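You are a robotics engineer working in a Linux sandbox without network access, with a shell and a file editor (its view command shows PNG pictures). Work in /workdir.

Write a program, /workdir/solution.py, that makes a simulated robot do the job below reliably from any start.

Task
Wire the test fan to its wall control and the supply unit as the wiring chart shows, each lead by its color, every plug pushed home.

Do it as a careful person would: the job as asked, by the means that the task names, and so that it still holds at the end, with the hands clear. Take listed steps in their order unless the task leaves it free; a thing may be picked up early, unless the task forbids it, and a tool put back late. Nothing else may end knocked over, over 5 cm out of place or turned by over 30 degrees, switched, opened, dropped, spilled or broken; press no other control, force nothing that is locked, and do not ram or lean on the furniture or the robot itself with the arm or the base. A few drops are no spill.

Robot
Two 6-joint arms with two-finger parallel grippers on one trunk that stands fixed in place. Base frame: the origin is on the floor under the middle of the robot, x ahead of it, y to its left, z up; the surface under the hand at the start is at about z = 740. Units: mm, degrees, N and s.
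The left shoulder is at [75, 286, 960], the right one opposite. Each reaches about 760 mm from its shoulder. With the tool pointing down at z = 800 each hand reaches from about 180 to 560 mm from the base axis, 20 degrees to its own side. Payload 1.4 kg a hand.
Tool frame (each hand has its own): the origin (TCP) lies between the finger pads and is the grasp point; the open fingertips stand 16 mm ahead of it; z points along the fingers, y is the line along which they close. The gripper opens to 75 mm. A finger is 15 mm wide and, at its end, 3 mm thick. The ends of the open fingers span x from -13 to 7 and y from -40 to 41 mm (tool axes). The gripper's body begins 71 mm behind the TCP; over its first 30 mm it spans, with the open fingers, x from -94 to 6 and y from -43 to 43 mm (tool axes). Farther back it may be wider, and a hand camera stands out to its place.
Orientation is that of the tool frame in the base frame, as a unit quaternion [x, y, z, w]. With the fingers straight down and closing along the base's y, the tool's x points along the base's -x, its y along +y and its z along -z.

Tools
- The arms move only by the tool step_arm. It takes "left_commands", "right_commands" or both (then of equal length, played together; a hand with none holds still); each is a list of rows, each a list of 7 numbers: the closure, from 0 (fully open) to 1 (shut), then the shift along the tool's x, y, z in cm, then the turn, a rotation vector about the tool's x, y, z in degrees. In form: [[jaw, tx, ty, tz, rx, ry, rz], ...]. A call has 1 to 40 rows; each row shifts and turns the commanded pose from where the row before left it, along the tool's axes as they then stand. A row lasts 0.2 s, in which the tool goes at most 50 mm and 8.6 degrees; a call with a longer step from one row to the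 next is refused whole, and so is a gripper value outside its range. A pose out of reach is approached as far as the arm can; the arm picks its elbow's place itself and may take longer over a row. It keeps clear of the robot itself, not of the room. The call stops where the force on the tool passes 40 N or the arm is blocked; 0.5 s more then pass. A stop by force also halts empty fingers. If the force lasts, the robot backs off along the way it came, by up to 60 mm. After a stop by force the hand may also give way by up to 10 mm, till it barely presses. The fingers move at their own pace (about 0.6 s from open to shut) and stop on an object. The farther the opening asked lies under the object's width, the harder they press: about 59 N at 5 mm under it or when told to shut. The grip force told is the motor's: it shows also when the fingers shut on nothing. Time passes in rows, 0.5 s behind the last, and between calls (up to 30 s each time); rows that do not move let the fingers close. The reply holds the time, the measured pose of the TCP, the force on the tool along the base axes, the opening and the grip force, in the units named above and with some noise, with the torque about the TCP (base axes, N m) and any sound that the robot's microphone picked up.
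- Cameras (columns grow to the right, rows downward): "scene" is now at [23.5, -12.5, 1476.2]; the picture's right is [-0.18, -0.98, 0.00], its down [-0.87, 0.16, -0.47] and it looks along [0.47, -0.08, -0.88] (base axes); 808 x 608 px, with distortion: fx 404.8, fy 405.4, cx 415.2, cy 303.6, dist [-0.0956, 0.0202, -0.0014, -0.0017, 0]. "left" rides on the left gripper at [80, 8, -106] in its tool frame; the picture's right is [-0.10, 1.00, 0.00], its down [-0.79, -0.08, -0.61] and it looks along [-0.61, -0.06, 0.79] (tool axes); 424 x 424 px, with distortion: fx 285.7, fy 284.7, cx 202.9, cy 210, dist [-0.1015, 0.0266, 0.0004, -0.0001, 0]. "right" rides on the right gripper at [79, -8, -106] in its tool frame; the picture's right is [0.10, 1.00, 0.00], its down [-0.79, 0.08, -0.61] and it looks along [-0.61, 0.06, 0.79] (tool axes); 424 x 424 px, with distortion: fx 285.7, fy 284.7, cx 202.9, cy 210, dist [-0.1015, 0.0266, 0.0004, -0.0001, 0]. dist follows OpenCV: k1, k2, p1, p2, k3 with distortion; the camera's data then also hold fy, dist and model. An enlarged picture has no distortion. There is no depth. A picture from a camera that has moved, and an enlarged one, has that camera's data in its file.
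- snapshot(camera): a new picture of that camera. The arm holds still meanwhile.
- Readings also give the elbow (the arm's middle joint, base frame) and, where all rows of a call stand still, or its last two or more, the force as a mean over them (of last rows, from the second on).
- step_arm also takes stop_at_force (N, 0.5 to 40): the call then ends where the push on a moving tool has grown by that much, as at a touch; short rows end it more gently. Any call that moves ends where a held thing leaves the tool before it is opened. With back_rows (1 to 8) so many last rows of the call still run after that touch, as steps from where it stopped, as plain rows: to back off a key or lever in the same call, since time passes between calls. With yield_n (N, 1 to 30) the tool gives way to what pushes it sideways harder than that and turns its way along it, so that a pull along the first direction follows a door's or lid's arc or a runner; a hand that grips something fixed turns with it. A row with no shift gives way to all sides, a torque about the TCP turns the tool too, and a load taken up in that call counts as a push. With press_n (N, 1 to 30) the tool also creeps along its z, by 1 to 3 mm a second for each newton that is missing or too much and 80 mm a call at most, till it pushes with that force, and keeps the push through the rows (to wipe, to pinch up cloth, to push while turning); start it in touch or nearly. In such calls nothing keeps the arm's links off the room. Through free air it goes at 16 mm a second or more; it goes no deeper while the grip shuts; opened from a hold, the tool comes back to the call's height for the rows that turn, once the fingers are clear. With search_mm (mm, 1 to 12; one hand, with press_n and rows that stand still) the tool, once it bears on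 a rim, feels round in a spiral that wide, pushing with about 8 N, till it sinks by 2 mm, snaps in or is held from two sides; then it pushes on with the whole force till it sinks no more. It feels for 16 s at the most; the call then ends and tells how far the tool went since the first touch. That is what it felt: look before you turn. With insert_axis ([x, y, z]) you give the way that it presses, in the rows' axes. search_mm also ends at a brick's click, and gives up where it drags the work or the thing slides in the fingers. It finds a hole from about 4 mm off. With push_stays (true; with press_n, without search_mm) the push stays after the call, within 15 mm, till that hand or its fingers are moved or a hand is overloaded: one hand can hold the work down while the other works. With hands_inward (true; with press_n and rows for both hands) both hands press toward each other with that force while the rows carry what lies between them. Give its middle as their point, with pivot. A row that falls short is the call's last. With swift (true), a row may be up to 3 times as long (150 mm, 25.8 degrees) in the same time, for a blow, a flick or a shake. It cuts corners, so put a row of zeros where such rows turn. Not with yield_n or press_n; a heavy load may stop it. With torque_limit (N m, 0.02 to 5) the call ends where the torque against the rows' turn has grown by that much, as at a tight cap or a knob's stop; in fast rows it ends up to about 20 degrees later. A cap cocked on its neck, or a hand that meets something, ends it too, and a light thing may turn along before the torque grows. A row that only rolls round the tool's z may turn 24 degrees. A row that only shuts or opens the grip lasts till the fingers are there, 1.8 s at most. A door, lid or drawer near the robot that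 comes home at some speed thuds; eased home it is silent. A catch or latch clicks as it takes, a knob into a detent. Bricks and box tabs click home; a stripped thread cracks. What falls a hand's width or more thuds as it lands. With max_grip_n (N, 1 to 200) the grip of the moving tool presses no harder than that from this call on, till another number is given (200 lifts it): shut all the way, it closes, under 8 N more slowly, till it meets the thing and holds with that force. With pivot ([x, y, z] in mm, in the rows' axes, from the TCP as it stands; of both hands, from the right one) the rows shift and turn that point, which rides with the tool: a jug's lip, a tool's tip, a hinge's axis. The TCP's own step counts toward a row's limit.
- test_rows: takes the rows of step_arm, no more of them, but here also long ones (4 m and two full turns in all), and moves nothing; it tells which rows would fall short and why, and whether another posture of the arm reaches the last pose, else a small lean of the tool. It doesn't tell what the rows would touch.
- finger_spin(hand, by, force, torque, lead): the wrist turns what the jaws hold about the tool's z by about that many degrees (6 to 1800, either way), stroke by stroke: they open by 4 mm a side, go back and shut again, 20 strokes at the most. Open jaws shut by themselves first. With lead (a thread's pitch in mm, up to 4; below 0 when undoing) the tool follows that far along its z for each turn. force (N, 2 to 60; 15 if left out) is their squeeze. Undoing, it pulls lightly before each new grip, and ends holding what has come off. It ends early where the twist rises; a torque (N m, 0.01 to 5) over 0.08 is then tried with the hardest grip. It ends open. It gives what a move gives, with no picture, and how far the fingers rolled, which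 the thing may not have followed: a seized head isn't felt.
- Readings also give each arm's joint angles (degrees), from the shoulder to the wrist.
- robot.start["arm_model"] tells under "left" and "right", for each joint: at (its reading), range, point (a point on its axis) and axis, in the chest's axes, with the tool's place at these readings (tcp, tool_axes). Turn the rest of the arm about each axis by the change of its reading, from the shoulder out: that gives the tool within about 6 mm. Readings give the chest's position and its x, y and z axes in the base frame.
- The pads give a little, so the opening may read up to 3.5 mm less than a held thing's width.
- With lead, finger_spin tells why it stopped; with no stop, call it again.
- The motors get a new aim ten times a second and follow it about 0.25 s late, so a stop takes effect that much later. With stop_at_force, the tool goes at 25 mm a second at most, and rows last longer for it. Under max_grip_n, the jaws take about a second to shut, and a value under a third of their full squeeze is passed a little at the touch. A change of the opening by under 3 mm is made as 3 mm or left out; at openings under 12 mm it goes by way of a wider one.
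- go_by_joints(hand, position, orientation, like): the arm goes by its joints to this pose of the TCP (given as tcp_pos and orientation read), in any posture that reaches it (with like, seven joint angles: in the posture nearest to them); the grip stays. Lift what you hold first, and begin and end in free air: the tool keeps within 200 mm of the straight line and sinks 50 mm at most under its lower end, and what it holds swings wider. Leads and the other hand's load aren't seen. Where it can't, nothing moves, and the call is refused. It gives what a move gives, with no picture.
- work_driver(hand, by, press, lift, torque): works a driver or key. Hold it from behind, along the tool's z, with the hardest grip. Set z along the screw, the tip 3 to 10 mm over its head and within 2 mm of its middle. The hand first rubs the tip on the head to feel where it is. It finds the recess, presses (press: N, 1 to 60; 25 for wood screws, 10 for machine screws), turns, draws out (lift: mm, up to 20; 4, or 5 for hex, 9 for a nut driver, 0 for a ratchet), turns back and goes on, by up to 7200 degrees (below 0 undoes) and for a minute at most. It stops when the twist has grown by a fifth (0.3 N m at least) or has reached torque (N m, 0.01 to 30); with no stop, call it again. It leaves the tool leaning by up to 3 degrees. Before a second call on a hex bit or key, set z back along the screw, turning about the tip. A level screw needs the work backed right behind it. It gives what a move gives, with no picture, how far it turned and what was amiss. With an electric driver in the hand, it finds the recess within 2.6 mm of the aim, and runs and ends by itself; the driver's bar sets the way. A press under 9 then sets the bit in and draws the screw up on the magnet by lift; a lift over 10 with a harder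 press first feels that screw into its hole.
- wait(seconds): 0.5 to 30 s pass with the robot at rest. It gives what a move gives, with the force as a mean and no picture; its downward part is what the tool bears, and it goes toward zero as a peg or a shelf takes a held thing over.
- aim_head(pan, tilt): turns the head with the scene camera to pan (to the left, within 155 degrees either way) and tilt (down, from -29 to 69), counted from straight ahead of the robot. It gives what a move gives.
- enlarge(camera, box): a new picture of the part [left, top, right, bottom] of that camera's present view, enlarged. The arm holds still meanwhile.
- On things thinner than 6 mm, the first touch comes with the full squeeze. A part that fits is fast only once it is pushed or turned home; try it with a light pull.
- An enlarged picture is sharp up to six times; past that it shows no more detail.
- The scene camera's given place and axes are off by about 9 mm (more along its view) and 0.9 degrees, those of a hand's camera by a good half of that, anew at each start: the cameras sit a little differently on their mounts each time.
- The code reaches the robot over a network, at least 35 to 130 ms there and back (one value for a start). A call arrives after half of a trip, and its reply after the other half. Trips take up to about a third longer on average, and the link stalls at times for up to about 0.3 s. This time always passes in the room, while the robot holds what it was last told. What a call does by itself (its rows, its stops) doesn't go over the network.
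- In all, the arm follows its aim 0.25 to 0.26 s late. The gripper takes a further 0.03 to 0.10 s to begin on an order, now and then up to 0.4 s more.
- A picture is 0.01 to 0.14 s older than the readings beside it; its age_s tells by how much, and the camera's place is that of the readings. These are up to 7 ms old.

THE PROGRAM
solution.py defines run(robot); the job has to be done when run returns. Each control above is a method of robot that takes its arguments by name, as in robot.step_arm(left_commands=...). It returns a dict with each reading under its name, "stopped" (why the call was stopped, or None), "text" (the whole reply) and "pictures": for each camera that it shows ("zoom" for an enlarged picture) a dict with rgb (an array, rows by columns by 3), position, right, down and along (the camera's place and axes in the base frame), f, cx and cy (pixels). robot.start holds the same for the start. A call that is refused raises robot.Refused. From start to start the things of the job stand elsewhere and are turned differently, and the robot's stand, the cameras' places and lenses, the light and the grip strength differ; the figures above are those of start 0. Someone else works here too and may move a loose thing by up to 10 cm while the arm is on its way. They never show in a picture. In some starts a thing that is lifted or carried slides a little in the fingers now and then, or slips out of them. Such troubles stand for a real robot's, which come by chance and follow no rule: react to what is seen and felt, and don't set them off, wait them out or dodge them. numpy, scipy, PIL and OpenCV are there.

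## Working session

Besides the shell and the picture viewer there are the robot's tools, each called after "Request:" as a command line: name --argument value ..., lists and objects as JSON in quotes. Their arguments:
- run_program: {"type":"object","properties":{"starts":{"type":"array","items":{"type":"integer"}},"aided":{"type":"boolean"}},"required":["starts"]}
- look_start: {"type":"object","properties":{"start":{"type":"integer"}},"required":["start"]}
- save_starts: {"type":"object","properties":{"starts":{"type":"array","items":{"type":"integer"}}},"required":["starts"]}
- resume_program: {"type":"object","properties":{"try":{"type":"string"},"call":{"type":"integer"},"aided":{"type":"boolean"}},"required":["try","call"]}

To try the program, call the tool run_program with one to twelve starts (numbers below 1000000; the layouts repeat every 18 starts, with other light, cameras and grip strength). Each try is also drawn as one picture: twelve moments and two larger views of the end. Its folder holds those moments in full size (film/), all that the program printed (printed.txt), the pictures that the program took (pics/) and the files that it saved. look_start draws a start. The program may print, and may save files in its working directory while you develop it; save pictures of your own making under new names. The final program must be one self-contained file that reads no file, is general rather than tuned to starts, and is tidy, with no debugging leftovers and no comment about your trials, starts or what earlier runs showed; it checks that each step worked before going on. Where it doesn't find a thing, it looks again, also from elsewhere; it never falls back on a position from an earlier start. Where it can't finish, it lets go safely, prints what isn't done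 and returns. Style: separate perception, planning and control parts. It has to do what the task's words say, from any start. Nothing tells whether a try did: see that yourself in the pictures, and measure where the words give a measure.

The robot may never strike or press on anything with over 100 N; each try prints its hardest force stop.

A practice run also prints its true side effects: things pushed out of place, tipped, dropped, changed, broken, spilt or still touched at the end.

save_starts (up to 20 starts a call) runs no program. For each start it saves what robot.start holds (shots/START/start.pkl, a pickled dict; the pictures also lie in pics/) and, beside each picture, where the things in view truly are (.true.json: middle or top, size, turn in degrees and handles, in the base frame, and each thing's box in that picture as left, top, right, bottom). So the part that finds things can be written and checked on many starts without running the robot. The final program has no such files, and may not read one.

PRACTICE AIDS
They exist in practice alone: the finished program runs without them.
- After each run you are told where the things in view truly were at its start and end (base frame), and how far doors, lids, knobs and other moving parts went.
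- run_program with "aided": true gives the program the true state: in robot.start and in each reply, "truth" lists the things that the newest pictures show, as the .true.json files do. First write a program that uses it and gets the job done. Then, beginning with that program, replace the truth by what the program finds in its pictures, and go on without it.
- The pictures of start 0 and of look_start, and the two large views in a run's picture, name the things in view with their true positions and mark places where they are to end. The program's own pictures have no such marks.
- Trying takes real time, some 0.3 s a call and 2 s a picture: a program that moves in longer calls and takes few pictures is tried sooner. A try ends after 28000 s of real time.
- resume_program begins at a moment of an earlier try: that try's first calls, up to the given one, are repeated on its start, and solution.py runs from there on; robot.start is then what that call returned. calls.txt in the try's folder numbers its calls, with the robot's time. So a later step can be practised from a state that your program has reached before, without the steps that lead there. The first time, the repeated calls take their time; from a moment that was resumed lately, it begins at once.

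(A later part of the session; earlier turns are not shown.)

```bash
cd /workdir && cat src/p5* src/p6*
```

```text
# ======================================================================================
# Planning
# ======================================================================================

FINGERS_DOWN = pose_of(0, np.diag([-1.0, 1.0, -1.0]))


def grasp(radius, opening, tilt=0.0, roll=0.0):
    """The heel's pose in the frame of a lying plug or cord, with the lower fingertip on the bench."""
    depth = (radius - (opening / 2 + FINGER_SECTIONS[0, 2]) * abs(np.sin(np.radians(roll)))) / np.cos(np.radians(roll))
    return turn(X * roll) @ shift(-Z * depth) @ turn(-Y * tilt) @ FINGERS_DOWN


PLUG_OPENING, CORD_OPENING, RELEASE_OPENING = 24.0, 17.0, 19.0
# To plug in, the hand leans back from the pin far enough to keep its fingers and body off the units.
PLUG_GRASP = shift(-X * 24.0) @ grasp(BODY_RADIUS, PLUG_OPENING, tilt=40.0)
HOVER = shift((-10, 0, 55))
STAND_OFF = shift((-45, 0, 45))
OFF_PLUG = inverse(PLUG_GRASP) @ shift((-12, 0, 18)) @ PLUG_GRASP  # in the heel frame
PARKED = np.array([0.0, -32, 105, 32, 90, 0])


def seat(socket, roll):
    """The pose of a plug that is home in this socket, rolled about its pin."""
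    return shift(SOCKETS[socket]) @ turn(X * roll)


class Kinematics:
    """One arm's joints for poses of its heel in the base frame, from the robot's own model."""
    STIFFNESS = np.radians([80e3, 80e3, 80e3, 10e3, 10e3, 10e3])  # N mm a degree
    GREATEST_LEAD = 26.5  # a joint much farther behind its command counts as blocked
    STRAIGHTEST_ELBOW = 28.0

    def __init__(self, start, hand):
        model, used = start["arm_model"][hand], [0, 1, 3, 4, 5, 6]
        chest = Z * start["chest position"][2]
        self.limits, self.home = np.array(model["range"])[used], np.array(model["at"])[used]
        self.limits[2, 0] = self.STRAIGHTEST_ELBOW
        self.points, self.axes = np.array(model["point"])[used] + chest, unit(model["axis"])[used]
        axes = Rotation.from_matrix(np.transpose(model["tool_axes"])).as_matrix()
        self.heel = pose_of(model["tcp"] + chest, axes) @ shift(HEEL)
        square = np.array([0.0, 0, 90, 90, 90, 0])
        (self.heel, self.points, self.axes), self.home = self.chain(square), square
        wrist = np.r_[self.points[5, :2], self.points[4, 2]]
        self.wrist, self.drop = moved(inverse(self.heel), wrist), self.points[3, 2] - wrist[2]
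        self.upper_arm, self.forearm = np.diff(self.points[1:4, ::2], axis=0)

    def chain(self, joints):
        """The heel's pose, and a point and the axis of each joint, at these joint angles."""
        pose, points, axes = np.eye(4), [], []
        for point, axis, angle in zip(self.points, self.axes, joints - self.home):
            points.append(moved(pose, point))
            axes.append(pose[:3, :3] @ axis)
            pose = pose @ nudge(np.r_[0, 0, 0, axis * angle], point)
        return pose @ self.heel, np.array(points), np.array(axes)

    def slopes(self, joints):
        """The heel's shift and turn (rows) for a degree of each joint (columns)."""
        heel, points, axes = self.chain(joints)
        return np.hstack([np.radians(np.cross(axes, heel[:3, 3] - points)), axes]).T

    def joints(self, heels):
        """The joint angles for one pose or many; out of reach, the elbow is past its limit."""
        x, y, z = np.moveaxis(heels[..., :3, :3] @ self.wrist + heels[..., :3, 3], -1, 0)
        x, y = x - self.points[0, 0], y - self.points[0, 1]
        swing = np.arctan2(y, x)
        ahead, left, up = np.moveaxis(heels[..., :3, :3] @ FINGERS_DOWN[:3, :3], (-2, -1), (0, 1))
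        ahead, left = np.cos(swing) * ahead + np.sin(swing) * left, np.cos(swing) * left - np.sin(swing) * ahead
        pitch, roll = np.arctan2(ahead[2], up[2]), np.arctan2(left[0], left[1])
        side = -np.arcsin(np.clip(left[2], -1, 1))
        out = np.hypot(x, y) - self.points[1, 0] + self.points[0, 0] + self.drop * np.sin(pitch)
        rise = z - self.points[1, 2] + self.drop * np.cos(pitch)
        upper, fore = length(self.upper_arm), length(self.forearm)
        bend = np.arccos(np.clip((out ** 2 + rise ** 2 - upper ** 2 - fore ** 2) / (2 * upper * fore), -1, 1))
        shoulder = np.arctan2(out, rise) - np.arctan2(fore * np.sin(bend), upper + fore * np.cos(bend))
        elbow = bend - np.arctan2(*self.forearm) + np.pi / 2 - np.maximum(np.hypot(out, rise) - upper - fore, 0) / 100
        return np.degrees(np.stack([swing * self.axes[0, 2], shoulder, elbow, np.pi + pitch - shoulder - elbow,
                                    np.pi / 2 + side * self.axes[4, 0], roll * self.axes[5, 2]], -1))

    def lead(self, heel, force, point):
        """How far the soft joints' commands must lead for this point of the heel frame to push with the force."""
        slopes = self.slopes(self.joints(heel))
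        return (np.degrees(force @ slopes[:3]) + np.cross(heel[:3, :3] @ point, force) @ slopes[3:]) / self.STIFFNESS

    def pushing(self, heel, force, point):
        """The command that holds this pose while its point pushes with the force, or as hard as the joints may."""
        lead = self.lead(heel, force, point)
        return self.chain(self.joints(heel) + lead / max(1, np.abs(lead).max() / self.GREATEST_LEAD))[0]

    def leeway(self, joints):
        """How many degrees the joints keep from the nearest of their limits."""
        return np.minimum(joints - self.limits[:, 0], self.limits[:, 1] - joints).min(-1)


class Calibration:
    """Where an arm's heel truly is in the bench frame: its reading, with learnt corrections.

    The corrections are an offset for each joint and a shift of the whole arm. A steady part is
    kept from sighting to sighting; a passing part, from play and flex, is found anew each time.
    """
    STEADY = np.diag(np.r_[1.2, 1.2, 1.2, 2.5, 2.5, 2.5, 11, 10, 4] ** 2)
    PASSING = np.diag(np.r_[0.15, 0.2, 0.2, 0.4, 0.4, 0.4, 0.5, 0.5, 0.5] ** 2)

    def __init__(self, kinematics):
        self.kinematics, self.base = kinematics, np.eye(4)
        self.steady, self.passing, self.doubt = np.zeros(9), np.zeros(9), self.STEADY.copy()

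    def offset(self, reading, corrections):
        joints = self.kinematics.joints(reading)
        chain = self.kinematics.chain
        return shift(corrections[6:]) @ chain(joints + corrections[:6])[0] @ inverse(chain(joints)[0])

    def true_pose(self, reading):
        return self.base @ self.offset(reading, self.steady + self.passing) @ reading

    def reading_for(self, pose):
        reading = wanted = inverse(self.base) @ pose
        for _ in range(3):
            reading = inverse(self.offset(reading, self.steady + self.passing)) @ wanted
        return reading

    def joints_for(self, poses):
        return self.kinematics.joints(shift(-self.steady[6:]) @ inverse(self.base) @ poses) - self.steady[:6]

    def pose_at(self, joints):
        return self.base @ shift(self.steady[6:]) @ self.kinematics.chain(joints + self.steady[:6])[0]

    def joint_path(self, start, end):
        """Poses after start, up to end, along which every joint turns evenly."""
        first, last = self.joints_for(start), self.joints_for(end)
        count = int(max(np.abs(last - first).max() / 5, length(turn_of(inverse(start) @ end)) / 6)) + 2
        return [self.pose_at(joints) for joints in np.linspace(first, last, count)[1:-1]] + [end]

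    def learn(self, reading, pose, spread, lasting=True):
        """Take in a sighting of the heel; spread is that of its shift and turn along the bench's axes."""
        expected = self.base @ self.offset(reading, self.steady) @ reading
        miss = np.r_[pose[:3, 3] - expected[:3, 3], turn_of(pose @ inverse(expected))]
        slopes = np.hstack([self.kinematics.slopes(self.kinematics.joints(reading) + self.steady[:6]), np.eye(6, 3)])
        slopes = np.kron(np.eye(2), self.base[:3, :3]) @ slopes
        doubt = self.doubt * lasting
        gain = slopes.T @ np.linalg.inv(slopes @ (doubt + self.PASSING) @ slopes.T + np.diag(np.square(spread)))
        self.steady += doubt @ gain @ miss
        self.passing = self.PASSING @ gain @ miss
        self.doubt -= doubt @ gain @ slopes @ doubt


def hand_outline(opening):
    """Points on the outside of the fingers, the gripper's body, the camera and the wrist, in the heel frame."""
    heights = np.linspace(0, 85, 9)
    reaches, thicknesses = (np.interp(heights, -FINGER_SECTIONS[:, 0], sizes) for sizes in FINGER_SECTIONS.T[1:])
    fingers = [(-share * reach, side * (opening / 2 + thick), -height) for height, reach, thick
               in zip(heights, reaches, thicknesses) for share in (0, 0.5, 1) for side in (1, -1)]
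    return np.concatenate([fingers, grid((-100, -50, 0), (-43, 0, 43), (-87, -117)).reshape(-1, 3),
                           box_corners((78, 0, -126), (16, 22, 16)), box_corners((-50, 0, -200), (40, 40, 55))])


class Room:
    """What the hands keep clear of: the units, plugs in their sockets, the chart, the wall and the robot's plate."""
    SPARE_ANGLE = 7.0

    def __init__(self, base, filled):
        plugs = [(SOCKETS[socket] - X * 25, (25, BODY_RADIUS, BODY_RADIUS)) for socket in filled]
        self.base, self.boxes = base, np.array([*FIXTURES, CHART_SPACE, WALL_SPACE, *plugs])

    def clearance(self, heels, opening):
        """The room that the hand has to spare at these poses; the farther from the fingertips, the more it needs."""
        outline = hand_outline(opening)
        points = np.float32(outline @ np.swapaxes(heels[..., :3, :3], -1, -2) + heels[..., None, :3, 3])
        gaps = (np.abs(moved(inverse(self.base), points) - ROBOT_PLATE[0]) - ROBOT_PLATE[1]).max(-1)
        x, y, z = np.moveaxis(points, -1, 0)
        for (cx, cy, cz), (hx, hy, hz) in self.boxes:
            gaps = np.minimum(gaps, np.maximum(np.maximum(abs(x - cx) - hx, abs(y - cy) - hy), abs(z - cz) - hz))
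        return (gaps - 2 - 0.05 * length(outline)).min(-1)

    def shortfall(self, arm, heels, opening):
        """How far these poses are from being both in the arm's reach and clear, in degrees and mm; 0 if they are."""
        heels = np.asarray(heels)
        return over(self.SPARE_ANGLE, arm.kinematics.leeway(arm.joints_for(heels))) + over(-self.clearance(heels, opening))

    def route(self, arm, start, end, carrying=False):
        """Poses that lead from start to end as freely as may be, and their worst shortfall.

        A carried lead is taken along a straight line, or else close to one.
        """
        routes = []
        for lift in (0, 60):
            first, last = shift(Z * lift) @ start, shift(Z * lift) @ end
            for straight in (carrying, not carrying):
                middle = straight_path(first, last, 20, 6) if straight else arm.joint_path(first, last)
                poses = [first, *middle, end] if lift else middle
                places = np.array(poses)[:, :3, 3]
                detour = np.max(length(places - first[:3, 3]) + length(places - last[:3, 3])) - length((last - first)[:3, 3])
                jumps = np.abs(np.diff(arm.joints_for(np.array([start, *poses])), axis=0)).max()
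                worst = self.shortfall(arm, poses, PLUG_OPENING).max() + over(jumps, 25) + carrying * over(detour, 60 + lift)
                routes.append((poses, worst))
                if worst == 0:
                    return routes[-1]
        return min(routes, key=lambda route: route[1])

    def outlooks(self, arm):
        """Poses from which the arm's camera sees the sockets, spread over its reach; the first sees the most."""
        places = grid([0], np.arange(-10, -461, -25), [SOCKET_HEIGHT]).reshape(-1, 3)
        views = []
        for yaw, wanted_y in ((0, -210), (-25, 0), (25, -470)):
            poses = level_pose(places, np.full(len(places), yaw)) @ shift((-65 - abs(yaw) / 2, 0, 70)) @ PLUG_GRASP
            poses = poses[self.shortfall(arm, poses, FULL_OPENING) == 0]
            views += sorted(poses, key=lambda pose: abs(pose[1, 3] - wanted_y))[:1]
        return views


@dataclass
class PlugIn:
    """Take a lying plug and push it into its socket."""
    hand: str
    colour: str
    plug: np.ndarray
    socket: int
    roll: float

    @property
    def stations(self):
        taken, home = self.plug @ PLUG_GRASP, seat(self.socket, self.roll) @ PLUG_GRASP
        return [(HOVER @ taken, taken), (STAND_OFF @ home, home)]


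@dataclass
class PushHome:
    """Take hold of a plug that stands out of its socket by a gap, and push it home."""
    hand: str
    colour: str
    gap: float
    socket: int
    roll: float

    @property
    def stations(self):
        home = seat(self.socket, self.roll) @ PLUG_GRASP
        return [(STAND_OFF @ home, home)]


@dataclass
class Relay:
    """Take a lead by its cord or a plug and lay that part down elsewhere, to get at its plugs."""
    hand: str
    colour: str
    taken: np.ndarray
    laid: np.ndarray
    opening: float

    @property
    def stations(self):
        return [(HOVER @ pose, pose) for pose in (self.taken, self.laid)]


class Chain:
    """A lead as a chain of links that drag on the bench and resist bending; its end links are the plugs."""
    LINK, LIFTED, STIFFNESS, STEPS = 24.0, 150.0, 250.0 ** 2, 8

    def __init__(self, lead):
        cord, unseen = lead.cord * (1, 1, 0), [end for end in lead.loose if lead.plugs[end] is None]
        hidden = over(CORD_LENGTHS[lead.colour], arc_lengths(cord)[-1]) / max(len(unseen), 1)
        ways = [unit(part[0] - part[5]) if plug is None else plug[:3, 0] for part, plug in zip((cord, cord[::-1]), lead.plugs)]
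        cord = np.array([cord[0] + (0 in unseen) * hidden * ways[0], *cord, cord[-1] + (1 in unseen) * hidden * ways[1]])
        arcs = arc_lengths(cord)
        nodes = np.column_stack([np.interp(np.linspace(0, arcs[-1], int(arcs[-1] / self.LINK) + 2), arcs, axis) for axis in cord.T])
        self.nodes = np.array([nodes[0] - PLUG_TAIL[0] * ways[0], *nodes, nodes[-1] - PLUG_TAIL[0] * ways[1]])
        self.drags = [2 if socket is None else 300 for socket in lead.sockets]

    def middle(self, link):
        return self.nodes[link:link + 2].mean(0)

    @staticmethod
    def plug(nodes, end):
        front, tail = (nodes[..., -1, :], nodes[..., -2, :]) if end else (nodes[..., 0, :], nodes[..., 1, :])
        return level_pose(front * (1, 1, 0) + Z * BODY_RADIUS, heading(front - tail))

    def trailing(self, nodes, drag, ways, yaws):
        """How nodes that trail from a hold, with this drag on their plug, lie from it after each way and turn.

        In each small step they slide and bend as little as they can. Places are complex numbers here.
        """
        places, step = np.tile(nodes @ (1, 1j, 0), (len(ways), 1)), (ways @ (1, 1j, 0))[:, None] / self.STEPS
        spin, joints = 1j * np.radians(yaws)[:, None] / self.STEPS, len(nodes) - 1
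        drags = np.minimum(arc_lengths(nodes) / self.LIFTED, 1) ** 2
        drags[-2:] *= drag
        for _ in range(self.STEPS):
            swings = 1j * (places[:, :, None] - places[:, None, :-1]) * np.tri(len(nodes), joints, -1)
            weighted = np.swapaxes(swings.conj(), 1, 2) * drags
            bends = np.linalg.solve((weighted @ swings).real + self.STIFFNESS * np.eye(joints),
                                    -(weighted @ (step + spin * places)[..., None]).real)[..., 0]
            links = np.diff(places) * np.exp(1j * np.cumsum(bends, 1))
            places = np.cumsum(np.hstack([places[:, :1], links]), 1) * np.exp(spin)
        return np.stack([places.real, places.imag, 0 * places.real], -1)

    def dragged(self, link, ways, yaws):
        """The nodes after a link has been moved by each of these ways and turns."""
        nodes = self.nodes - self.middle(link)
        first, last = (self.trailing(part, drag, ways, yaws) for part, drag in zip((nodes[link::-1], nodes[link + 1:]), self.drags))
        return np.hstack([first[:, ::-1], last]) + self.middle(link) + ways[:, None]


def cheapest(options):
    """The actions of (cost, action) pairs, best first."""
    return [action for _, action in sorted(options, key=lambda option: option[0])]


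class Planner:
    """Chooses the next action from how the leads lie. Costs are in rough millimetres of trouble."""
    WANTED_PUSH, RELAY_COST = 30.0, 50.0
    LYING = 13.0  # the height up to which a cord counts as lying on the bench
    LATER = 0.4  # the weight of an end that will be dragged about before its turn comes
    TURN_KEPT = 0.8  # the share of a turn that a cord doesn't spring back from
    DOUBTS = np.array([nudge(np.r_[0, aside, 0, 0, 0, yaw], PLUG_TAIL) for aside, yaw in ((6, 12), (-6, -12))])

    def __init__(self, room, arms, wiring, leads, gaps, tried, misses):
        self.room, self.arms, self.wiring = room, arms, wiring
        self.leads, self.gaps, self.tried, self.misses = leads, gaps, tried, misses
        self.best_rolls = {}

    def rolls(self, hand, socket):
        """(cost, roll), best first, for pushing at a socket; rolled, the soft wrist joints share the load."""
        if (hand, socket) not in self.best_rolls:
            arm, options = self.arms[hand], []
            room = Room(self.room.base, set(self.gaps) - {socket})
            for roll in range(-60, 61, 10):
                home = seat(socket, roll) @ PLUG_GRASP
                lead = arm.kinematics.lead(arm.reading_for(home), arm.base[0, :3], inverse(PLUG_GRASP)[:3, 3])
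                push = min(self.WANTED_PUSH, Kinematics.GREATEST_LEAD / np.abs(lead).max())
                poses = np.array([shift(-X * 9) @ home, shift(-X * 36) @ home, STAND_OFF @ home])
                leeway = arm.kinematics.leeway(np.array([*arm.joints_for(poses), arm.joints_for(home) + push * lead])).min()
                if leeway > Room.SPARE_ANGLE and room.clearance(poses, RELEASE_OPENING).min() > 0:
                    cost = 3 * (self.WANTED_PUSH - push) + abs(roll) / 6 + over(20, leeway) / 2
                    rings_hidden = (socket == 0 and roll > 25) or (socket == len(SOCKETS) - 1 and roll < -25)
                    options.append((cost + 60 * rings_hidden + 15 * self.tried[hand, socket, np.sign(roll)], roll))
            self.best_rolls[hand, socket] = sorted(options)
        return self.best_rolls[hand, socket]

    def crowding(self, colour, poses, opening, xs):
        """How closely other leads lie to where the fingers come down beside these level poses."""
        others = [lead.marks[lead.marks[:, 2] < self.LYING] * (1, 1, 0) for lead in self.leads if lead.colour != colour]
        spots = grid(xs, (-opening / 2 - 1, 0, opening / 2 + 1), [0]).reshape(-1, 3)
        spots = (spots @ np.swapaxes(poses[..., :3, :3], -1, -2) + poses[..., None, :3, 3]) * (1, 1, 0)
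        return 4 * over(9, cKDTree(np.concatenate(others + [[Z * 1e3]])).query(spots)[0].min(-1))

    def fouling(self, colour, heels, opening):
        """How much the arching cords of other leads are in the fingers' way."""
        arches = [lead.cord[lead.cord[:, 2] > self.LYING][::3] for lead in self.leads if lead.colour != colour]
        x, y, z = np.moveaxis((np.concatenate(arches + [[-Z * 1e3]]) - heels[..., None, :3, 3]) @ heels[..., :3, :3], -1, 0)
        reach, thickness = (np.interp(-z, -FINGER_SECTIONS[:, 0], sizes) for sizes in FINGER_SECTIONS.T[1:])
        gaps = np.maximum(np.maximum(x, -reach - x), np.maximum(z, abs(y) - opening / 2 - thickness))
        return 5 * np.minimum(over(11, gaps.min(-1)), 16)

    def plug_crowding(self, colour, plugs):
        return (self.crowding(colour, plugs, PLUG_OPENING, (-28, -21, -14)) + self.crowding(colour, plugs, 0, (-7, 0, 7)) / 3
                + self.fouling(colour, plugs @ PLUG_GRASP, PLUG_OPENING))

    def taking_shortfall(self, hand, plugs):
        heels = plugs @ PLUG_GRASP
        return (self.room.shortfall(self.arms[hand], [heels, HOVER @ heels], PLUG_OPENING).max(0)
                + over(BENCH_FRONT + 10, heels[..., 0, 3]) + over(heels[..., 1, 3], BENCH_LEFT - 25))

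    def pairings(self, lead, chain):
        """(cost, {end: socket}) of the ways to give a lead's loose ends their sockets; crossing it over costs."""
        free = [socket for socket, colour in enumerate(self.wiring) if colour == lead.colour and socket not in self.gaps]
        ends = sorted(lead.loose, key=lambda end: -chain.nodes[-end, 1])
        crossing = length(SOCKETS[free[0]] - SOCKETS[free[-1]]) ** 2 / 400
        return [(0, dict(zip(ends, free))), (crossing, dict(zip(ends, free[::-1])))][:len(free)]

    def awkwardness(self, lead, nodes, end, socket):
        """The cost of bringing an end into a socket, were the lead to lie about in each of these ways."""
        plugs = Chain.plug(nodes, end)[:, None] @ self.DOUBTS
        costs = []
        for hand in self.arms:
            shortfall = self.taking_shortfall(hand, plugs)
            costs.append((60 * (shortfall > 0) + 2 * shortfall).mean(1) + (self.rolls(hand, socket) + [(1e3,)])[0][0])
        return np.min(costs, 0) + self.plug_crowding(lead.colour, plugs).mean(1)

    def plug_ins(self, lead, chain):
        """(cost, action) for each way to plug in an end of this lead as it lies, and so to drag the other."""
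        for crossing, pairs in self.pairings(lead, chain):
            for end, socket in pairs.items():
                plug, link = lead.plugs[end], end * (len(chain.nodes) - 2)
                if plug is None:
                    continue
                way = (SOCKETS[socket] + PLUG_TAIL / 2 - chain.middle(link)) * (1, 1, 0)
                nodes = chain.dragged(link, way[None], -heading(plug[None, :3, 0]))
                cost = crossing + self.plug_crowding(lead.colour, plug) + length(way) / 40 + 30 * self.tried[PlugIn, socket]
                if len(pairs) == 2:
                    cost += self.LATER * self.awkwardness(lead, nodes, 1 - end, pairs[1 - end])[0] + self.mess(lead, nodes)[0]
                for hand in self.arms:
                    if self.taking_shortfall(hand, plug) == 0:
                        yield from ((cost + more, PlugIn(hand, lead.colour, plug, socket, roll))
                                    for more, roll in self.rolls(hand, socket)[:2])

    def holds(self, lead, chain):
        """(cost, link, hand, heel, opening) of the best hold of each hand on each link that shows."""
        links, seen = np.diff(chain.nodes, axis=0), cKDTree(lead.cord * (1, 1, 0))
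        for link, way in enumerate(links):
            away = {0: link, 1: len(links) - 1 - link}
            end = min(lead.loose, key=away.get)
            distance, nearest = seen.query(chain.nodes[link] + way / 2)
            if away[end] == 0 and lead.plugs[end] is not None:
                spot, radius, opening, rolls = body_middle(lead.plugs[end]), BODY_RADIUS, PLUG_OPENING, range(-24, 25, 8)
            elif distance < CORD_STEP and lead.cord[nearest, 2] < 1.5 * self.LYING:
                spot, radius, opening, rolls = lead.cord[nearest], CORD_RADIUS, CORD_OPENING, range(-12, 13, 6)
            else:
                continue
            frame = level_pose((*spot[:2], radius), heading(way))
            leans = list(product((0, 180), (0, 15, 30), rolls))
            heels = np.array([frame @ turn(Z * flip) @ shift(-X * 5) @ grasp(radius, opening, tilt, roll)
                              for flip, tilt, roll in leans])
            cost = self.crowding(lead.colour, frame, opening, (-8, 0, 8)) + 2 * away[end] + 5 * (away[end] > 0)
            cost += self.fouling(lead.colour, heels, opening) + 100 * over(BENCH_FRONT + 18, spot[0])
            cost += sum(30 for place in self.misses if length(place - spot) < 30)
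            for hand, arm in self.arms.items():
                shortfalls = self.room.shortfall(arm, [heels, HOVER @ heels], opening).max(0)
                costs = cost + 1e3 * (shortfalls > 0) + [(tilt + 2 * abs(roll)) / (2 + radius) for _, tilt, roll in leans]
                costs += over(35, arm.kinematics.leeway(arm.joints_for(heels))) / 3
                if costs.min() < 1e3:
                    yield costs.min(), link, hand, heels[costs.argmin()], opening

    def mess(self, lead, nodes):
        """The cost of a lead's loose plugs lying near an edge or the units, and of its cord lying over other plugs."""
        x, y, _ = np.moveaxis(nodes[:, [node for end in lead.loose for node in ((0, 1, 3), (-1, -2, -4))[end]]], -1, 0)
        cost = 2 * (over(BENCH_FRONT + 25, x) + over(y, BENCH_LEFT - 20) + over(BENCH_RIGHT + 50, y) + over(x, -10) / 2).max(1)
        for plug in (plug for other in self.leads if other is not lead for plug in other.plugs if plug is not None):
            cost += over(22, length(nodes - body_middle(plug)).min(1))
        return cost

    def relays(self, lead, chain):
        """(cost, action) for the best ways to lay a lead so that a plug of it is easier to take."""
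        moves = grid(np.arange(-125, 126, 25), np.arange(-160, 161, 40), [0], np.arange(-125, 126, 25)).reshape(-1, 4)
        holds = sorted(self.holds(lead, chain), key=lambda hold: hold[0])
        halves = [[hold for hold in holds if (2 * hold[1] < len(chain.nodes) - 1) == half][:4] for half in (True, False)]
        for cost, link, hand, heel, opening in halves[0] + halves[1]:
            pivot = chain.middle(link)
            laid = level_pose(pivot + moves[:, :3], moves[:, 3]) @ shift(-pivot) @ heel
            usable = (laid[:, 0, 3] > BENCH_FRONT + 25) & (length(moves) > 45)
            if lead.sockets[0] is not None:
                usable &= length(laid[:, :3, 3] - chain.nodes[1]) < max(link * Chain.LINK - 70, length(pivot - chain.nodes[1]))
            usable[usable] = self.room.shortfall(self.arms[hand], [laid[usable], HOVER @ laid[usable]], opening + 10).max(0) == 0
            if usable.any():
                ways, yaws = moves[usable, :3], moves[usable, 3]
                nodes, afters = chain.dragged(link, ways, yaws * self.TURN_KEPT), []
                for crossing, pairs in self.pairings(lead, chain):
                    ends = [self.awkwardness(lead, nodes, end, socket) for end, socket in pairs.items()]
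                    afters.append(crossing + self.LATER * np.sum(ends, 0) + (1 - self.LATER) * np.min(ends, 0))
                bends = [np.diff(heading(np.diff(shape, axis=-2))) for shape in (nodes, chain.nodes)]
                costs = cost + np.min(afters, 0) + self.mess(lead, nodes) + length(ways) / 12 + length(wrapped(bends[0] - bends[1])) / 2
                yield from ((costs[k], Relay(hand, lead.colour, heel, laid[usable][k], opening)) for k in np.argsort(costs)[:2])

    def turn_for(self, lead):
        """When a lead's turn comes.

        One that may slide off the bench is first. The short leads go in before the long ones, whose
        cords would lie across their plugs. A lead that has given trouble waits for a while.
        """
        x, y, _ = Chain(lead).nodes.T
        at_risk = len(lead.loose) == 2 and (x.min() < BENCH_FRONT - 10 or y.min() < BENCH_RIGHT - 10)
        return (-1 if at_risk else COLOURS.index(lead.colour)) + over(self.tried[lead.colour], 5)

    def actions(self):
        """All sensible actions, best first."""
        for socket, gap in self.gaps.items():
            if gap and self.tried[PushHome, socket] < 5:
                yield from cheapest((cost, PushHome(hand, self.wiring[socket], gap, socket, roll))
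                                    for hand in self.arms for cost, roll in self.rolls(hand, socket)[:2])
        for lead in sorted((lead for lead in self.leads if lead.loose), key=self.turn_for):
            chain, detour = Chain(lead), self.RELAY_COST + 10 * self.tried[Relay, lead.colour]
            plug_ins = list(self.plug_ins(lead, chain))
            yield from cheapest(option for option in plug_ins if option[0] <= detour)
            yield from cheapest([option for option in plug_ins if option[0] > detour]
                                + [(cost + detour, relay) for cost, relay in self.relays(lead, chain)])

    def whole_route(self, action):
        """The hand's poses all through an action, from where it is parked; None if there is no clear way."""
        arm = self.arms[action.hand]
        poses = [arm.pose_at(PARKED)]
        for number, (above, there) in enumerate(action.stations):
            way, worst = self.room.route(arm, poses[-1], above, carrying=number > 0)
            if worst > 3:
                return None
            poses += [*way, there, above]
        return poses
```

```bash
cd /workdir && cat src/p7* src/p8*
```

```text
# ======================================================================================
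# Control
# ======================================================================================

class Trouble(Exception):
    """A step didn't work out."""


@contextmanager
def reported(occasion):
    """Tell of a trouble and go on."""
    try:
        yield
    except Trouble as trouble:
        print(f"{occasion}: {trouble}.")


class Link:
    """The robot, with its latest readings and a count of the snaps that it has heard."""

    def __init__(self, robot):
        self.robot, self.reading, self.snaps = robot, robot.start, 0

    def call(self, control, **arguments):
        try:
            reply = getattr(self.robot, control)(**arguments)
        except self.robot.Refused as refusal:
            raise Trouble(f"the robot refused {control}: {refusal}") from refusal
        if "left_tcp_pos" in reply:
            self.reading = reply
        self.snaps += "snap" in str(reply.get("heard"))
        return reply

    def picture(self, camera, box=None):
        if box is None:
            return self.call("snapshot", camera=camera)["pictures"][camera]
        return self.call("enlarge", camera=camera, box=box)["pictures"]["zoom"]


class Arm:
    """One arm with its gripper and camera. Poses are the heel's true ones, in the bench frame."""
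    MOST_ROWS = 40

    def __init__(self, link, hand):
        self.link, self.hand = link, hand
        self.kinematics = Kinematics(link.robot.start, hand)
        self.calibration = Calibration(self.kinematics)
        self.command, self.command_known, self.closure = self.reading, True, 0.0
        self.lens = View(link.robot.start["pictures"][hand])
        self.mount, self.mount_known = inverse(self.reading) @ self.lens.given_pose, False
        self.measure_mount(self.lens)

    @property
    def reading(self):
        position, orientation = (self.link.reading[f"{self.hand}_{name}"] for name in ("tcp_pos", "orientation"))
        return pose_of(position, Rotation.from_quat(orientation).as_matrix()) @ shift(HEEL)

    @property
    def pose(self):
        return self.calibration.true_pose(self.reading)

    @property
    def lag(self):
        """How far the command lies beyond the reading, along the bench's axes."""
        return self.calibration.base[:3, :3] @ (self.command - self.reading)[:3, 3]

    @property
    def opening(self):
        return self.link.reading[f"{self.hand}_width"]

    def measure_mount(self, view):
        """Find where the camera sits on the hand, from a picture that shows the fingers well."""
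        view.pose = self.mount
        mount = fit_camera_mount(view, self.opening)
        if mount is not None:
            self.mount, self.mount_known = mount, True

    def look(self, around=None):
        """A new view of the hand camera, enlarged around these points, and its mask of the fingers."""
        self.lens.pose = self.pose @ self.mount
        box = None if around is None else self.lens.box_around(around)
        view = View(self.link.picture(self.hand, box), self.lens.pose)
        return view, beside_fingers(view, self.pose, self.opening)

    def rows(self, commands):
        tcps = [pose @ shift(-HEEL) for pose in [self.command, *commands]]
        steps = [inverse(before) @ after for before, after in zip(tcps, tcps[1:])]
        return {f"{self.hand}_commands": [np.r_[self.closure, step[:3, 3] / 10, turn_of(step)].tolist()
                                          for step in steps]}

    def reaches(self, poses):
        """Whether the robot itself holds these poses to be in reach, one after the other."""
        picks = np.unique(np.linspace(0, len(poses) - 1, self.MOST_ROWS).round().astype(int))
        commands = [self.calibration.reading_for(poses[k]) for k in picks]
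        return "fall short" not in self.link.call("test_rows", **self.rows(commands))["text"]

    def send(self, commands):
        """Play commands, one a row; they are poses as the motors would read them."""
        for first in range(0, len(commands), self.MOST_ROWS):
            part = commands[first:first + self.MOST_ROWS]
            reply = self.link.call("step_arm", **self.rows(part))
            if reply["stopped"] or "out of reach" in reply["text"]:
                self.command, self.command_known = self.reading, False
                raise Trouble(f"the {self.hand} arm didn't get there: {reply['stopped'] or 'out of reach'}")
            self.command = part[-1]

    def move(self, *poses, speed=30.0):
        """Go through the poses in straight lines, at so many millimetres a row."""
        commands = [self.command]
        for pose in poses:
            commands += straight_path(commands[-1], self.calibration.reading_for(pose), speed, 7.0)
        self.send(commands[1:])

    def move_by(self, way, speed=4.0):
        """Shift the command, so that the lead it has against the joints' friction is kept."""
        goal = shift(way @ self.calibration.base[:3, :3]) @ self.command
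        self.send(straight_path(self.command, goal, speed, 7.0))

    def travel(self, room, goal, carrying=False):
        poses, _ = room.route(self.calibration, self.calibration.true_pose(self.command), goal, carrying)
        self.move(*poses, speed=22 if carrying else 40)

    def park(self, room):
        """Draw the arm back out of the view and out of the other arm's way."""
        self.calibration.passing[:] = 0
        parked = self.calibration.pose_at(PARKED)
        with suppress(Trouble):
            self.travel(room, parked)
        if not self.command_known:
            command = self.calibration.reading_for(parked)
            tcp = command @ shift(-HEEL)
            reply = self.link.call("go_by_joints", hand=self.hand, position=tcp[:3, 3].tolist(),
                                   orientation=Rotation.from_matrix(tcp[:3, :3]).as_quat().tolist(),
                                   like=np.insert(PARKED, 2, 0).tolist())
            if reply["stopped"]:
                self.command = self.reading
                raise Trouble(f"the {self.hand} arm didn't get back: {reply['stopped']}")
            self.command, self.command_known = command, True

    def settle(self, pose, tolerance):
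        """Go to a pose nearby and make up for what the joints' friction holds back."""
        self.move(pose, speed=10)
        for _ in range(3):
            miss = pose[:3, 3] - self.pose[:3, 3]
            if length(miss) > tolerance:
                self.move_by(0.8 * miss)

    def push(self, pose, force, point):
        """Hold a pose while this point of the heel frame pushes with a force."""
        goal = self.kinematics.pushing(self.calibration.reading_for(pose), force @ self.calibration.base[:3, :3], point)
        self.send(straight_path(self.command, goal, 20, 5, at_least=2))

    def ease_off(self):
        """Take a push back, in two stages, as the arm straightens out."""
        for share in (0.7, 1.0):
            path = straight_path(self.command, self.reading, 20, 5, at_least=2)
            self.send(path[:int(np.ceil(share * len(path)))])

    def set_opening(self, opening):
        """The opening to take up in the next move."""
        self.closure = 1 - opening / FULL_OPENING

    def open_to(self, opening):
        self.set_opening(opening)
        self.send([self.command] * 2)


PLUG_WIDTHS, THINNEST_HOLD = (8.5, 12.3), 0.4  # what the gripper reads on a plug alone, and at least on a cord
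SEEN_WELL, SEEN_ROUGHLY = (0.4, 0.1, 0.1, 0.3, 0.3, 0.3), (0.5, 0.5, 0.5, 0.3, 1.0, 0.3)
AT_PLUG, AT_CORD = (4, 4, 1, 1e3, 1e3, 1e3), (12, 12, 1.5, 1e3, 1e3, 1e3)
STRADDLED, GRIPPED = (10, 3.5, 2.5, 5, 2.5), (8, 0.5, 2.5, 6, 1.5)  # how far a plug may be off its place in the hand


def take_bearings(arm, plugs, reach):
    """Learn from the sockets in view, beside these plugs, where the hand truly is; tells whether they showed."""
    view, free = arm.look()
    correction = find_sockets(view, free * view.beside(map(plug_solid, plugs)), reach)
    if correction is not None:
        arm.calibration.learn(arm.reading, correction @ arm.pose, SEEN_ROUGHLY)
    return correction is not None


def touch_down(arm, height):
    """Lower the hand from about this height over the bench till its fingertips rest on it."""
    arm.move_by(-Z * (height + arm.lag[2] + 3))
    for _ in range(9):
        before = arm.pose[2, 3]
        arm.move_by(-Z * 2.5)
        if arm.lag[2] < -6 and before - arm.pose[2, 3] < 1.0:
            return
    raise Trouble("the fingertips don't meet the bench")


def learn_place(arm, heel, spread):
    """Take in that the hand has got to the place of this planned pose, unless the lead has been moved since."""
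    if length((arm.pose - heel)[:3, 3] * (1, 1, 2)) < 16:
        arm.calibration.learn(arm.reading, pose_of(heel[:3, 3], arm.pose[:3, :3]), spread)


def look_in_hand(arm):
    """A close view, in the heel frame, of what is between the fingers, and its mask of them."""
    view, _ = arm.look(box_corners(body_middle(arm.pose @ inverse(PLUG_GRASP)), (24, 15, 15)))
    view.pose = arm.mount
    return view, beside_fingers(view, np.eye(4), arm.opening, 0.2)


def plug_in_hand(looks, spread):
    plug = fit_plug_in_hand(looks, inverse(PLUG_GRASP), spread)
    if plug is None:
        raise Trouble("no plug shows between the fingers")
    return plug


def off_grasp(plug):
    """How far a plug in the heel frame lies ahead of, left of and above its place in the grasp."""
    return moved(PLUG_GRASP @ plug, PLUG_PIVOT) - PLUG_PIVOT


def take_plug(arm, colour, mapped):
    """From over a lying plug, take it in the grasp for plugging in.

    The hand's camera looks along the plug, so in that direction the map counts unless it is far off.
    """
    plug = mapped
    for height, reach, swing, far_off in ((55, 34, 24, 13), (24, 16, 8, 25)):
        arm.move(shift(Z * height) @ plug @ PLUG_GRASP, speed=20)
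        seen = sight_plug(*arm.look(box_corners(body_middle(plug), (reach + 25, reach + 25, 15))), colour, plug, reach, swing)
        if seen is not None:
            along = (plug - seen)[:3, 3] @ seen[:3, 0]
            plug = seen @ shift(X * along * (abs(along) < far_off))
        elif plug is mapped:
            raise Trouble(f"the {colour} plug isn't where it was seen")
    goal = plug @ PLUG_GRASP
    for tolerance in (2.5, 3.0, 4.0, 5.0):
        arm.settle(shift(Z * 7) @ goal, 1.5)
        touch_down(arm, 7)
        ahead, left, above = off_grasp(plug_in_hand([look_in_hand(arm)], STRADDLED))
        if abs(ahead) < tolerance and above > -2.8:
            break
        goal = pose_of(arm.pose[:3, 3] + plug[:3, :3] @ (0.8 * ahead, left, min(above, 0)), goal[:3, :3])
        arm.move_by(Z * 14, speed=7)
        if above < -2.8:  # a fingertip stands on a cord
            arm.set_opening(RELEASE_OPENING)
    else:
        raise Trouble(f"the fingers don't get down beside the {colour} plug")
    arm.open_to(0)
    if not PLUG_WIDTHS[0] < arm.opening < PLUG_WIDTHS[1]:
        raise Trouble(f"the fingers didn't close on the {colour} plug alone")
    learn_place(arm, mapped @ PLUG_GRASP, AT_PLUG)


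def take_lead(arm, colour, heel, leads):
    """From over a lead, take it as planned; gives the shift between the plan and what the hand found."""
    found = np.eye(4)
    for height, reach in ((55, 30), (18, 10)):
        arm.move(shift(Z * height) @ found @ heel, speed=20)
        view, free = arm.look(box_corners((found @ heel)[:3, 3], (2 * reach + 20, 2 * reach + 20, 10)))
        view.pose = inverse(found) @ view.pose
        way = sight_leads(view, free, leads, colour, heel[:3, 3], reach)
        if way is None:
            raise Trouble(f"the {colour} lead isn't where it was seen")
        found = found @ shift(way)
    arm.settle(shift(Z * 12) @ found @ heel, 1.5)
    touch_down(arm, 7)
    arm.open_to(0)
    if arm.opening < THINNEST_HOLD:
        raise Trouble(f"the fingers missed the {colour} lead")
    learn_place(arm, heel, AT_CORD)
    return shift((arm.pose - heel)[:3, 3])


def lay_down(arm, room, heel):
    """Carry what the hand holds to the bench, till the fingertips rest on it at this pose."""
    arm.travel(room, HOVER @ heel, carrying=True)
    arm.move(shift(Z * 14) @ heel, speed=14)
    touch_down(arm, 7)


class Insertion:
    """Putting the plug in an arm's hand into a socket, watched by that hand's camera.

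    Places, ways and forces are given in the frame of the plug's seat.
    """
    AIMS = ((0, 0), (0, 2.2), (0, -2.2), (2.2, 0), (-2.2, 0), (0, 4), (0, -4))
    FEELING_FORCE, SURELY_IN = 4.5, 6.0
    PUSHES = (9, 12, 15, 18, 20, 22, 24, 26, 28, 30, 32, 32, 32, 32)

    def __init__(self, arm, socket, roll, other_plugs):
        self.arm, self.socket, self.seat, self.other_plugs = arm, socket, seat(socket, roll), other_plugs
        self.plug, self.snaps = inverse(PLUG_GRASP), arm.link.snaps

    @property
    def snapped(self):
        return self.arm.link.snaps > self.snaps

    def on_axis(self, x):
        """Where a point of the plug's axis is."""
        return moved(inverse(self.seat) @ self.arm.pose @ self.plug, X * x)

    @property
    def tip(self):
        return self.on_axis(PIN_LENGTH)

    @property
    def sight(self):
        """The way from the camera to the pin's tip, for a millimetre into the socket."""
        way = moved(inverse(self.plug), self.arm.mount[:3, 3]) - X * PIN_LENGTH
        return way / way[0]

    @property
    def spot(self):
        """The place on the unit's face that the pin's tip covers in the camera's view."""
        return self.tip - self.sight * self.tip[0]

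    def pose_with_tip(self, tip):
        return self.seat @ shift(tip - X * PIN_LENGTH) @ inverse(self.plug)

    def push(self, tip, force):
        self.arm.push(self.pose_with_tip(tip), self.seat[:3, :3] @ force, moved(self.plug, X * PIN_LENGTH))

    def watch(self):
        """Correct the hand's pose by the rings around the socket."""
        arm, sockets = self.arm, sockets_around(self.socket)
        if arm.opening < PLUG_WIDTHS[0]:
            raise Trouble("the plug slipped out of the fingers")
        view, free = arm.look(np.concatenate([box_corners(centre, (1, 15, 15)) for centre in SOCKETS[sockets]]))
        free *= view.beside(map(plug_solid, [arm.pose @ self.plug, *self.other_plugs]))
        correction = track_sockets(view, free, sockets)
        if correction is not None:
            arm.calibration.learn(arm.reading, correction @ arm.pose, SEEN_WELL, lasting=False)

    def line_up(self):
        """Bring the plug before the socket. Two looks against different backgrounds tell how it sits in the hand."""
        looks = [look_in_hand(self.arm)]
        self.plug = plug_in_hand(looks, GRIPPED)
        self.arm.move(self.pose_with_tip(-24 * self.sight), self.pose_with_tip(-14 * self.sight), speed=8)
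        self.plug = plug_in_hand([*looks, look_in_hand(self.arm)], GRIPPED)

    def take_hold(self, gap):
        """Grip the plug that stands out of the socket by this gap."""
        plug = self.seat @ shift(-X * gap)
        self.arm.settle(plug @ PLUG_GRASP @ OFF_PLUG, 1.5)
        take_bearings(self.arm, [plug, *self.other_plugs], 8)
        self.arm.settle(plug @ PLUG_GRASP, 1.0)
        self.arm.open_to(0)
        self.watch()
        self.plug = inverse(self.arm.pose) @ plug

    def approach(self):
        """Bring the pin to the socket along the camera's line of sight, where its distance doesn't matter."""
        depths = [-np.inf] * 2
        for _ in range(24):
            self.watch()
            depths.append(self.tip[0])
            if self.tip[0] > 14 or (self.tip[0] > -8 and self.arm.lag[0] > 5 and depths[-1] - depths[-3] < 1.5):
                self.plug = self.plug @ shift(self.sight * (np.clip(self.tip[0], -1, 4.5) - self.tip[0]))
                return
            advance = 3.5 if self.tip[0] < -8 else 2.2 if length(self.spot) < 1.5 else 0.7
            self.arm.move_by(self.seat[:3, :3] @ (advance * self.sight - 0.7 * self.spot))
        raise Trouble("the pin doesn't reach the socket")

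    def feel_for_hole(self):
        """Steer the pin over the ring under a light push, till it sinks or is held from the sides."""
        touched, aims, sideways = self.tip[0], [np.r_[0, aim] for aim in self.AIMS], 0.6
        for _ in range(24):
            before, way = self.spot, aims[0] - self.spot
            if self.tip[0] > 3 and length(way) < 2:
                return
            self.push(self.tip + way, X * self.FEELING_FORCE + sideways * unit(way))
            self.watch()
            if self.tip[0] > min(self.SURELY_IN, touched + 4.5) or sideways > 3.5:
                return
            if (aims[0] - self.spot) @ unit(way) < 0.5:
                aims, sideways = aims[1:], max(0.6, sideways - 0.6)
            elif (self.spot - before) @ unit(way) < 0.5:
                sideways += 0.6
            if not aims:
                break
        raise Trouble("the pin doesn't find the hole")

    def press_home(self):
        """Push harder and harder, steering the plug's rear into line, till it snaps in."""
        steering = np.zeros(3)
        for force in self.PUSHES:
            self.push(X * (self.tip[0] + 4), X * force + steering)
            if self.snapped:
                return
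            self.watch()
            if force >= 15 and self.tip[0] < 4.5:
                raise Trouble("the pin isn't in the hole")
            astray = self.on_axis(PLUG_GRASP[0, 3]) * (0, 1, 1)
            steering = np.clip(steering - 0.6 * over(length(astray), 0.7) * unit(astray), -5, 5)
        raise Trouble("the plug doesn't snap in")

    def attempt(self, *steps):
        """Go through these steps and ease off; tells whether the socket now holds the plug against a light pull."""
        with reported(f"At socket {self.socket + 1}"):
            for step in steps:
                step()
        self.arm.ease_off()
        if self.snapped:
            return True
        self.watch()
        depth = self.tip[0]
        if depth < self.SURELY_IN + 2:
            self.arm.move_by(-X * 20)
            self.arm.ease_off()
        return self.tip[0] > depth - 8
```

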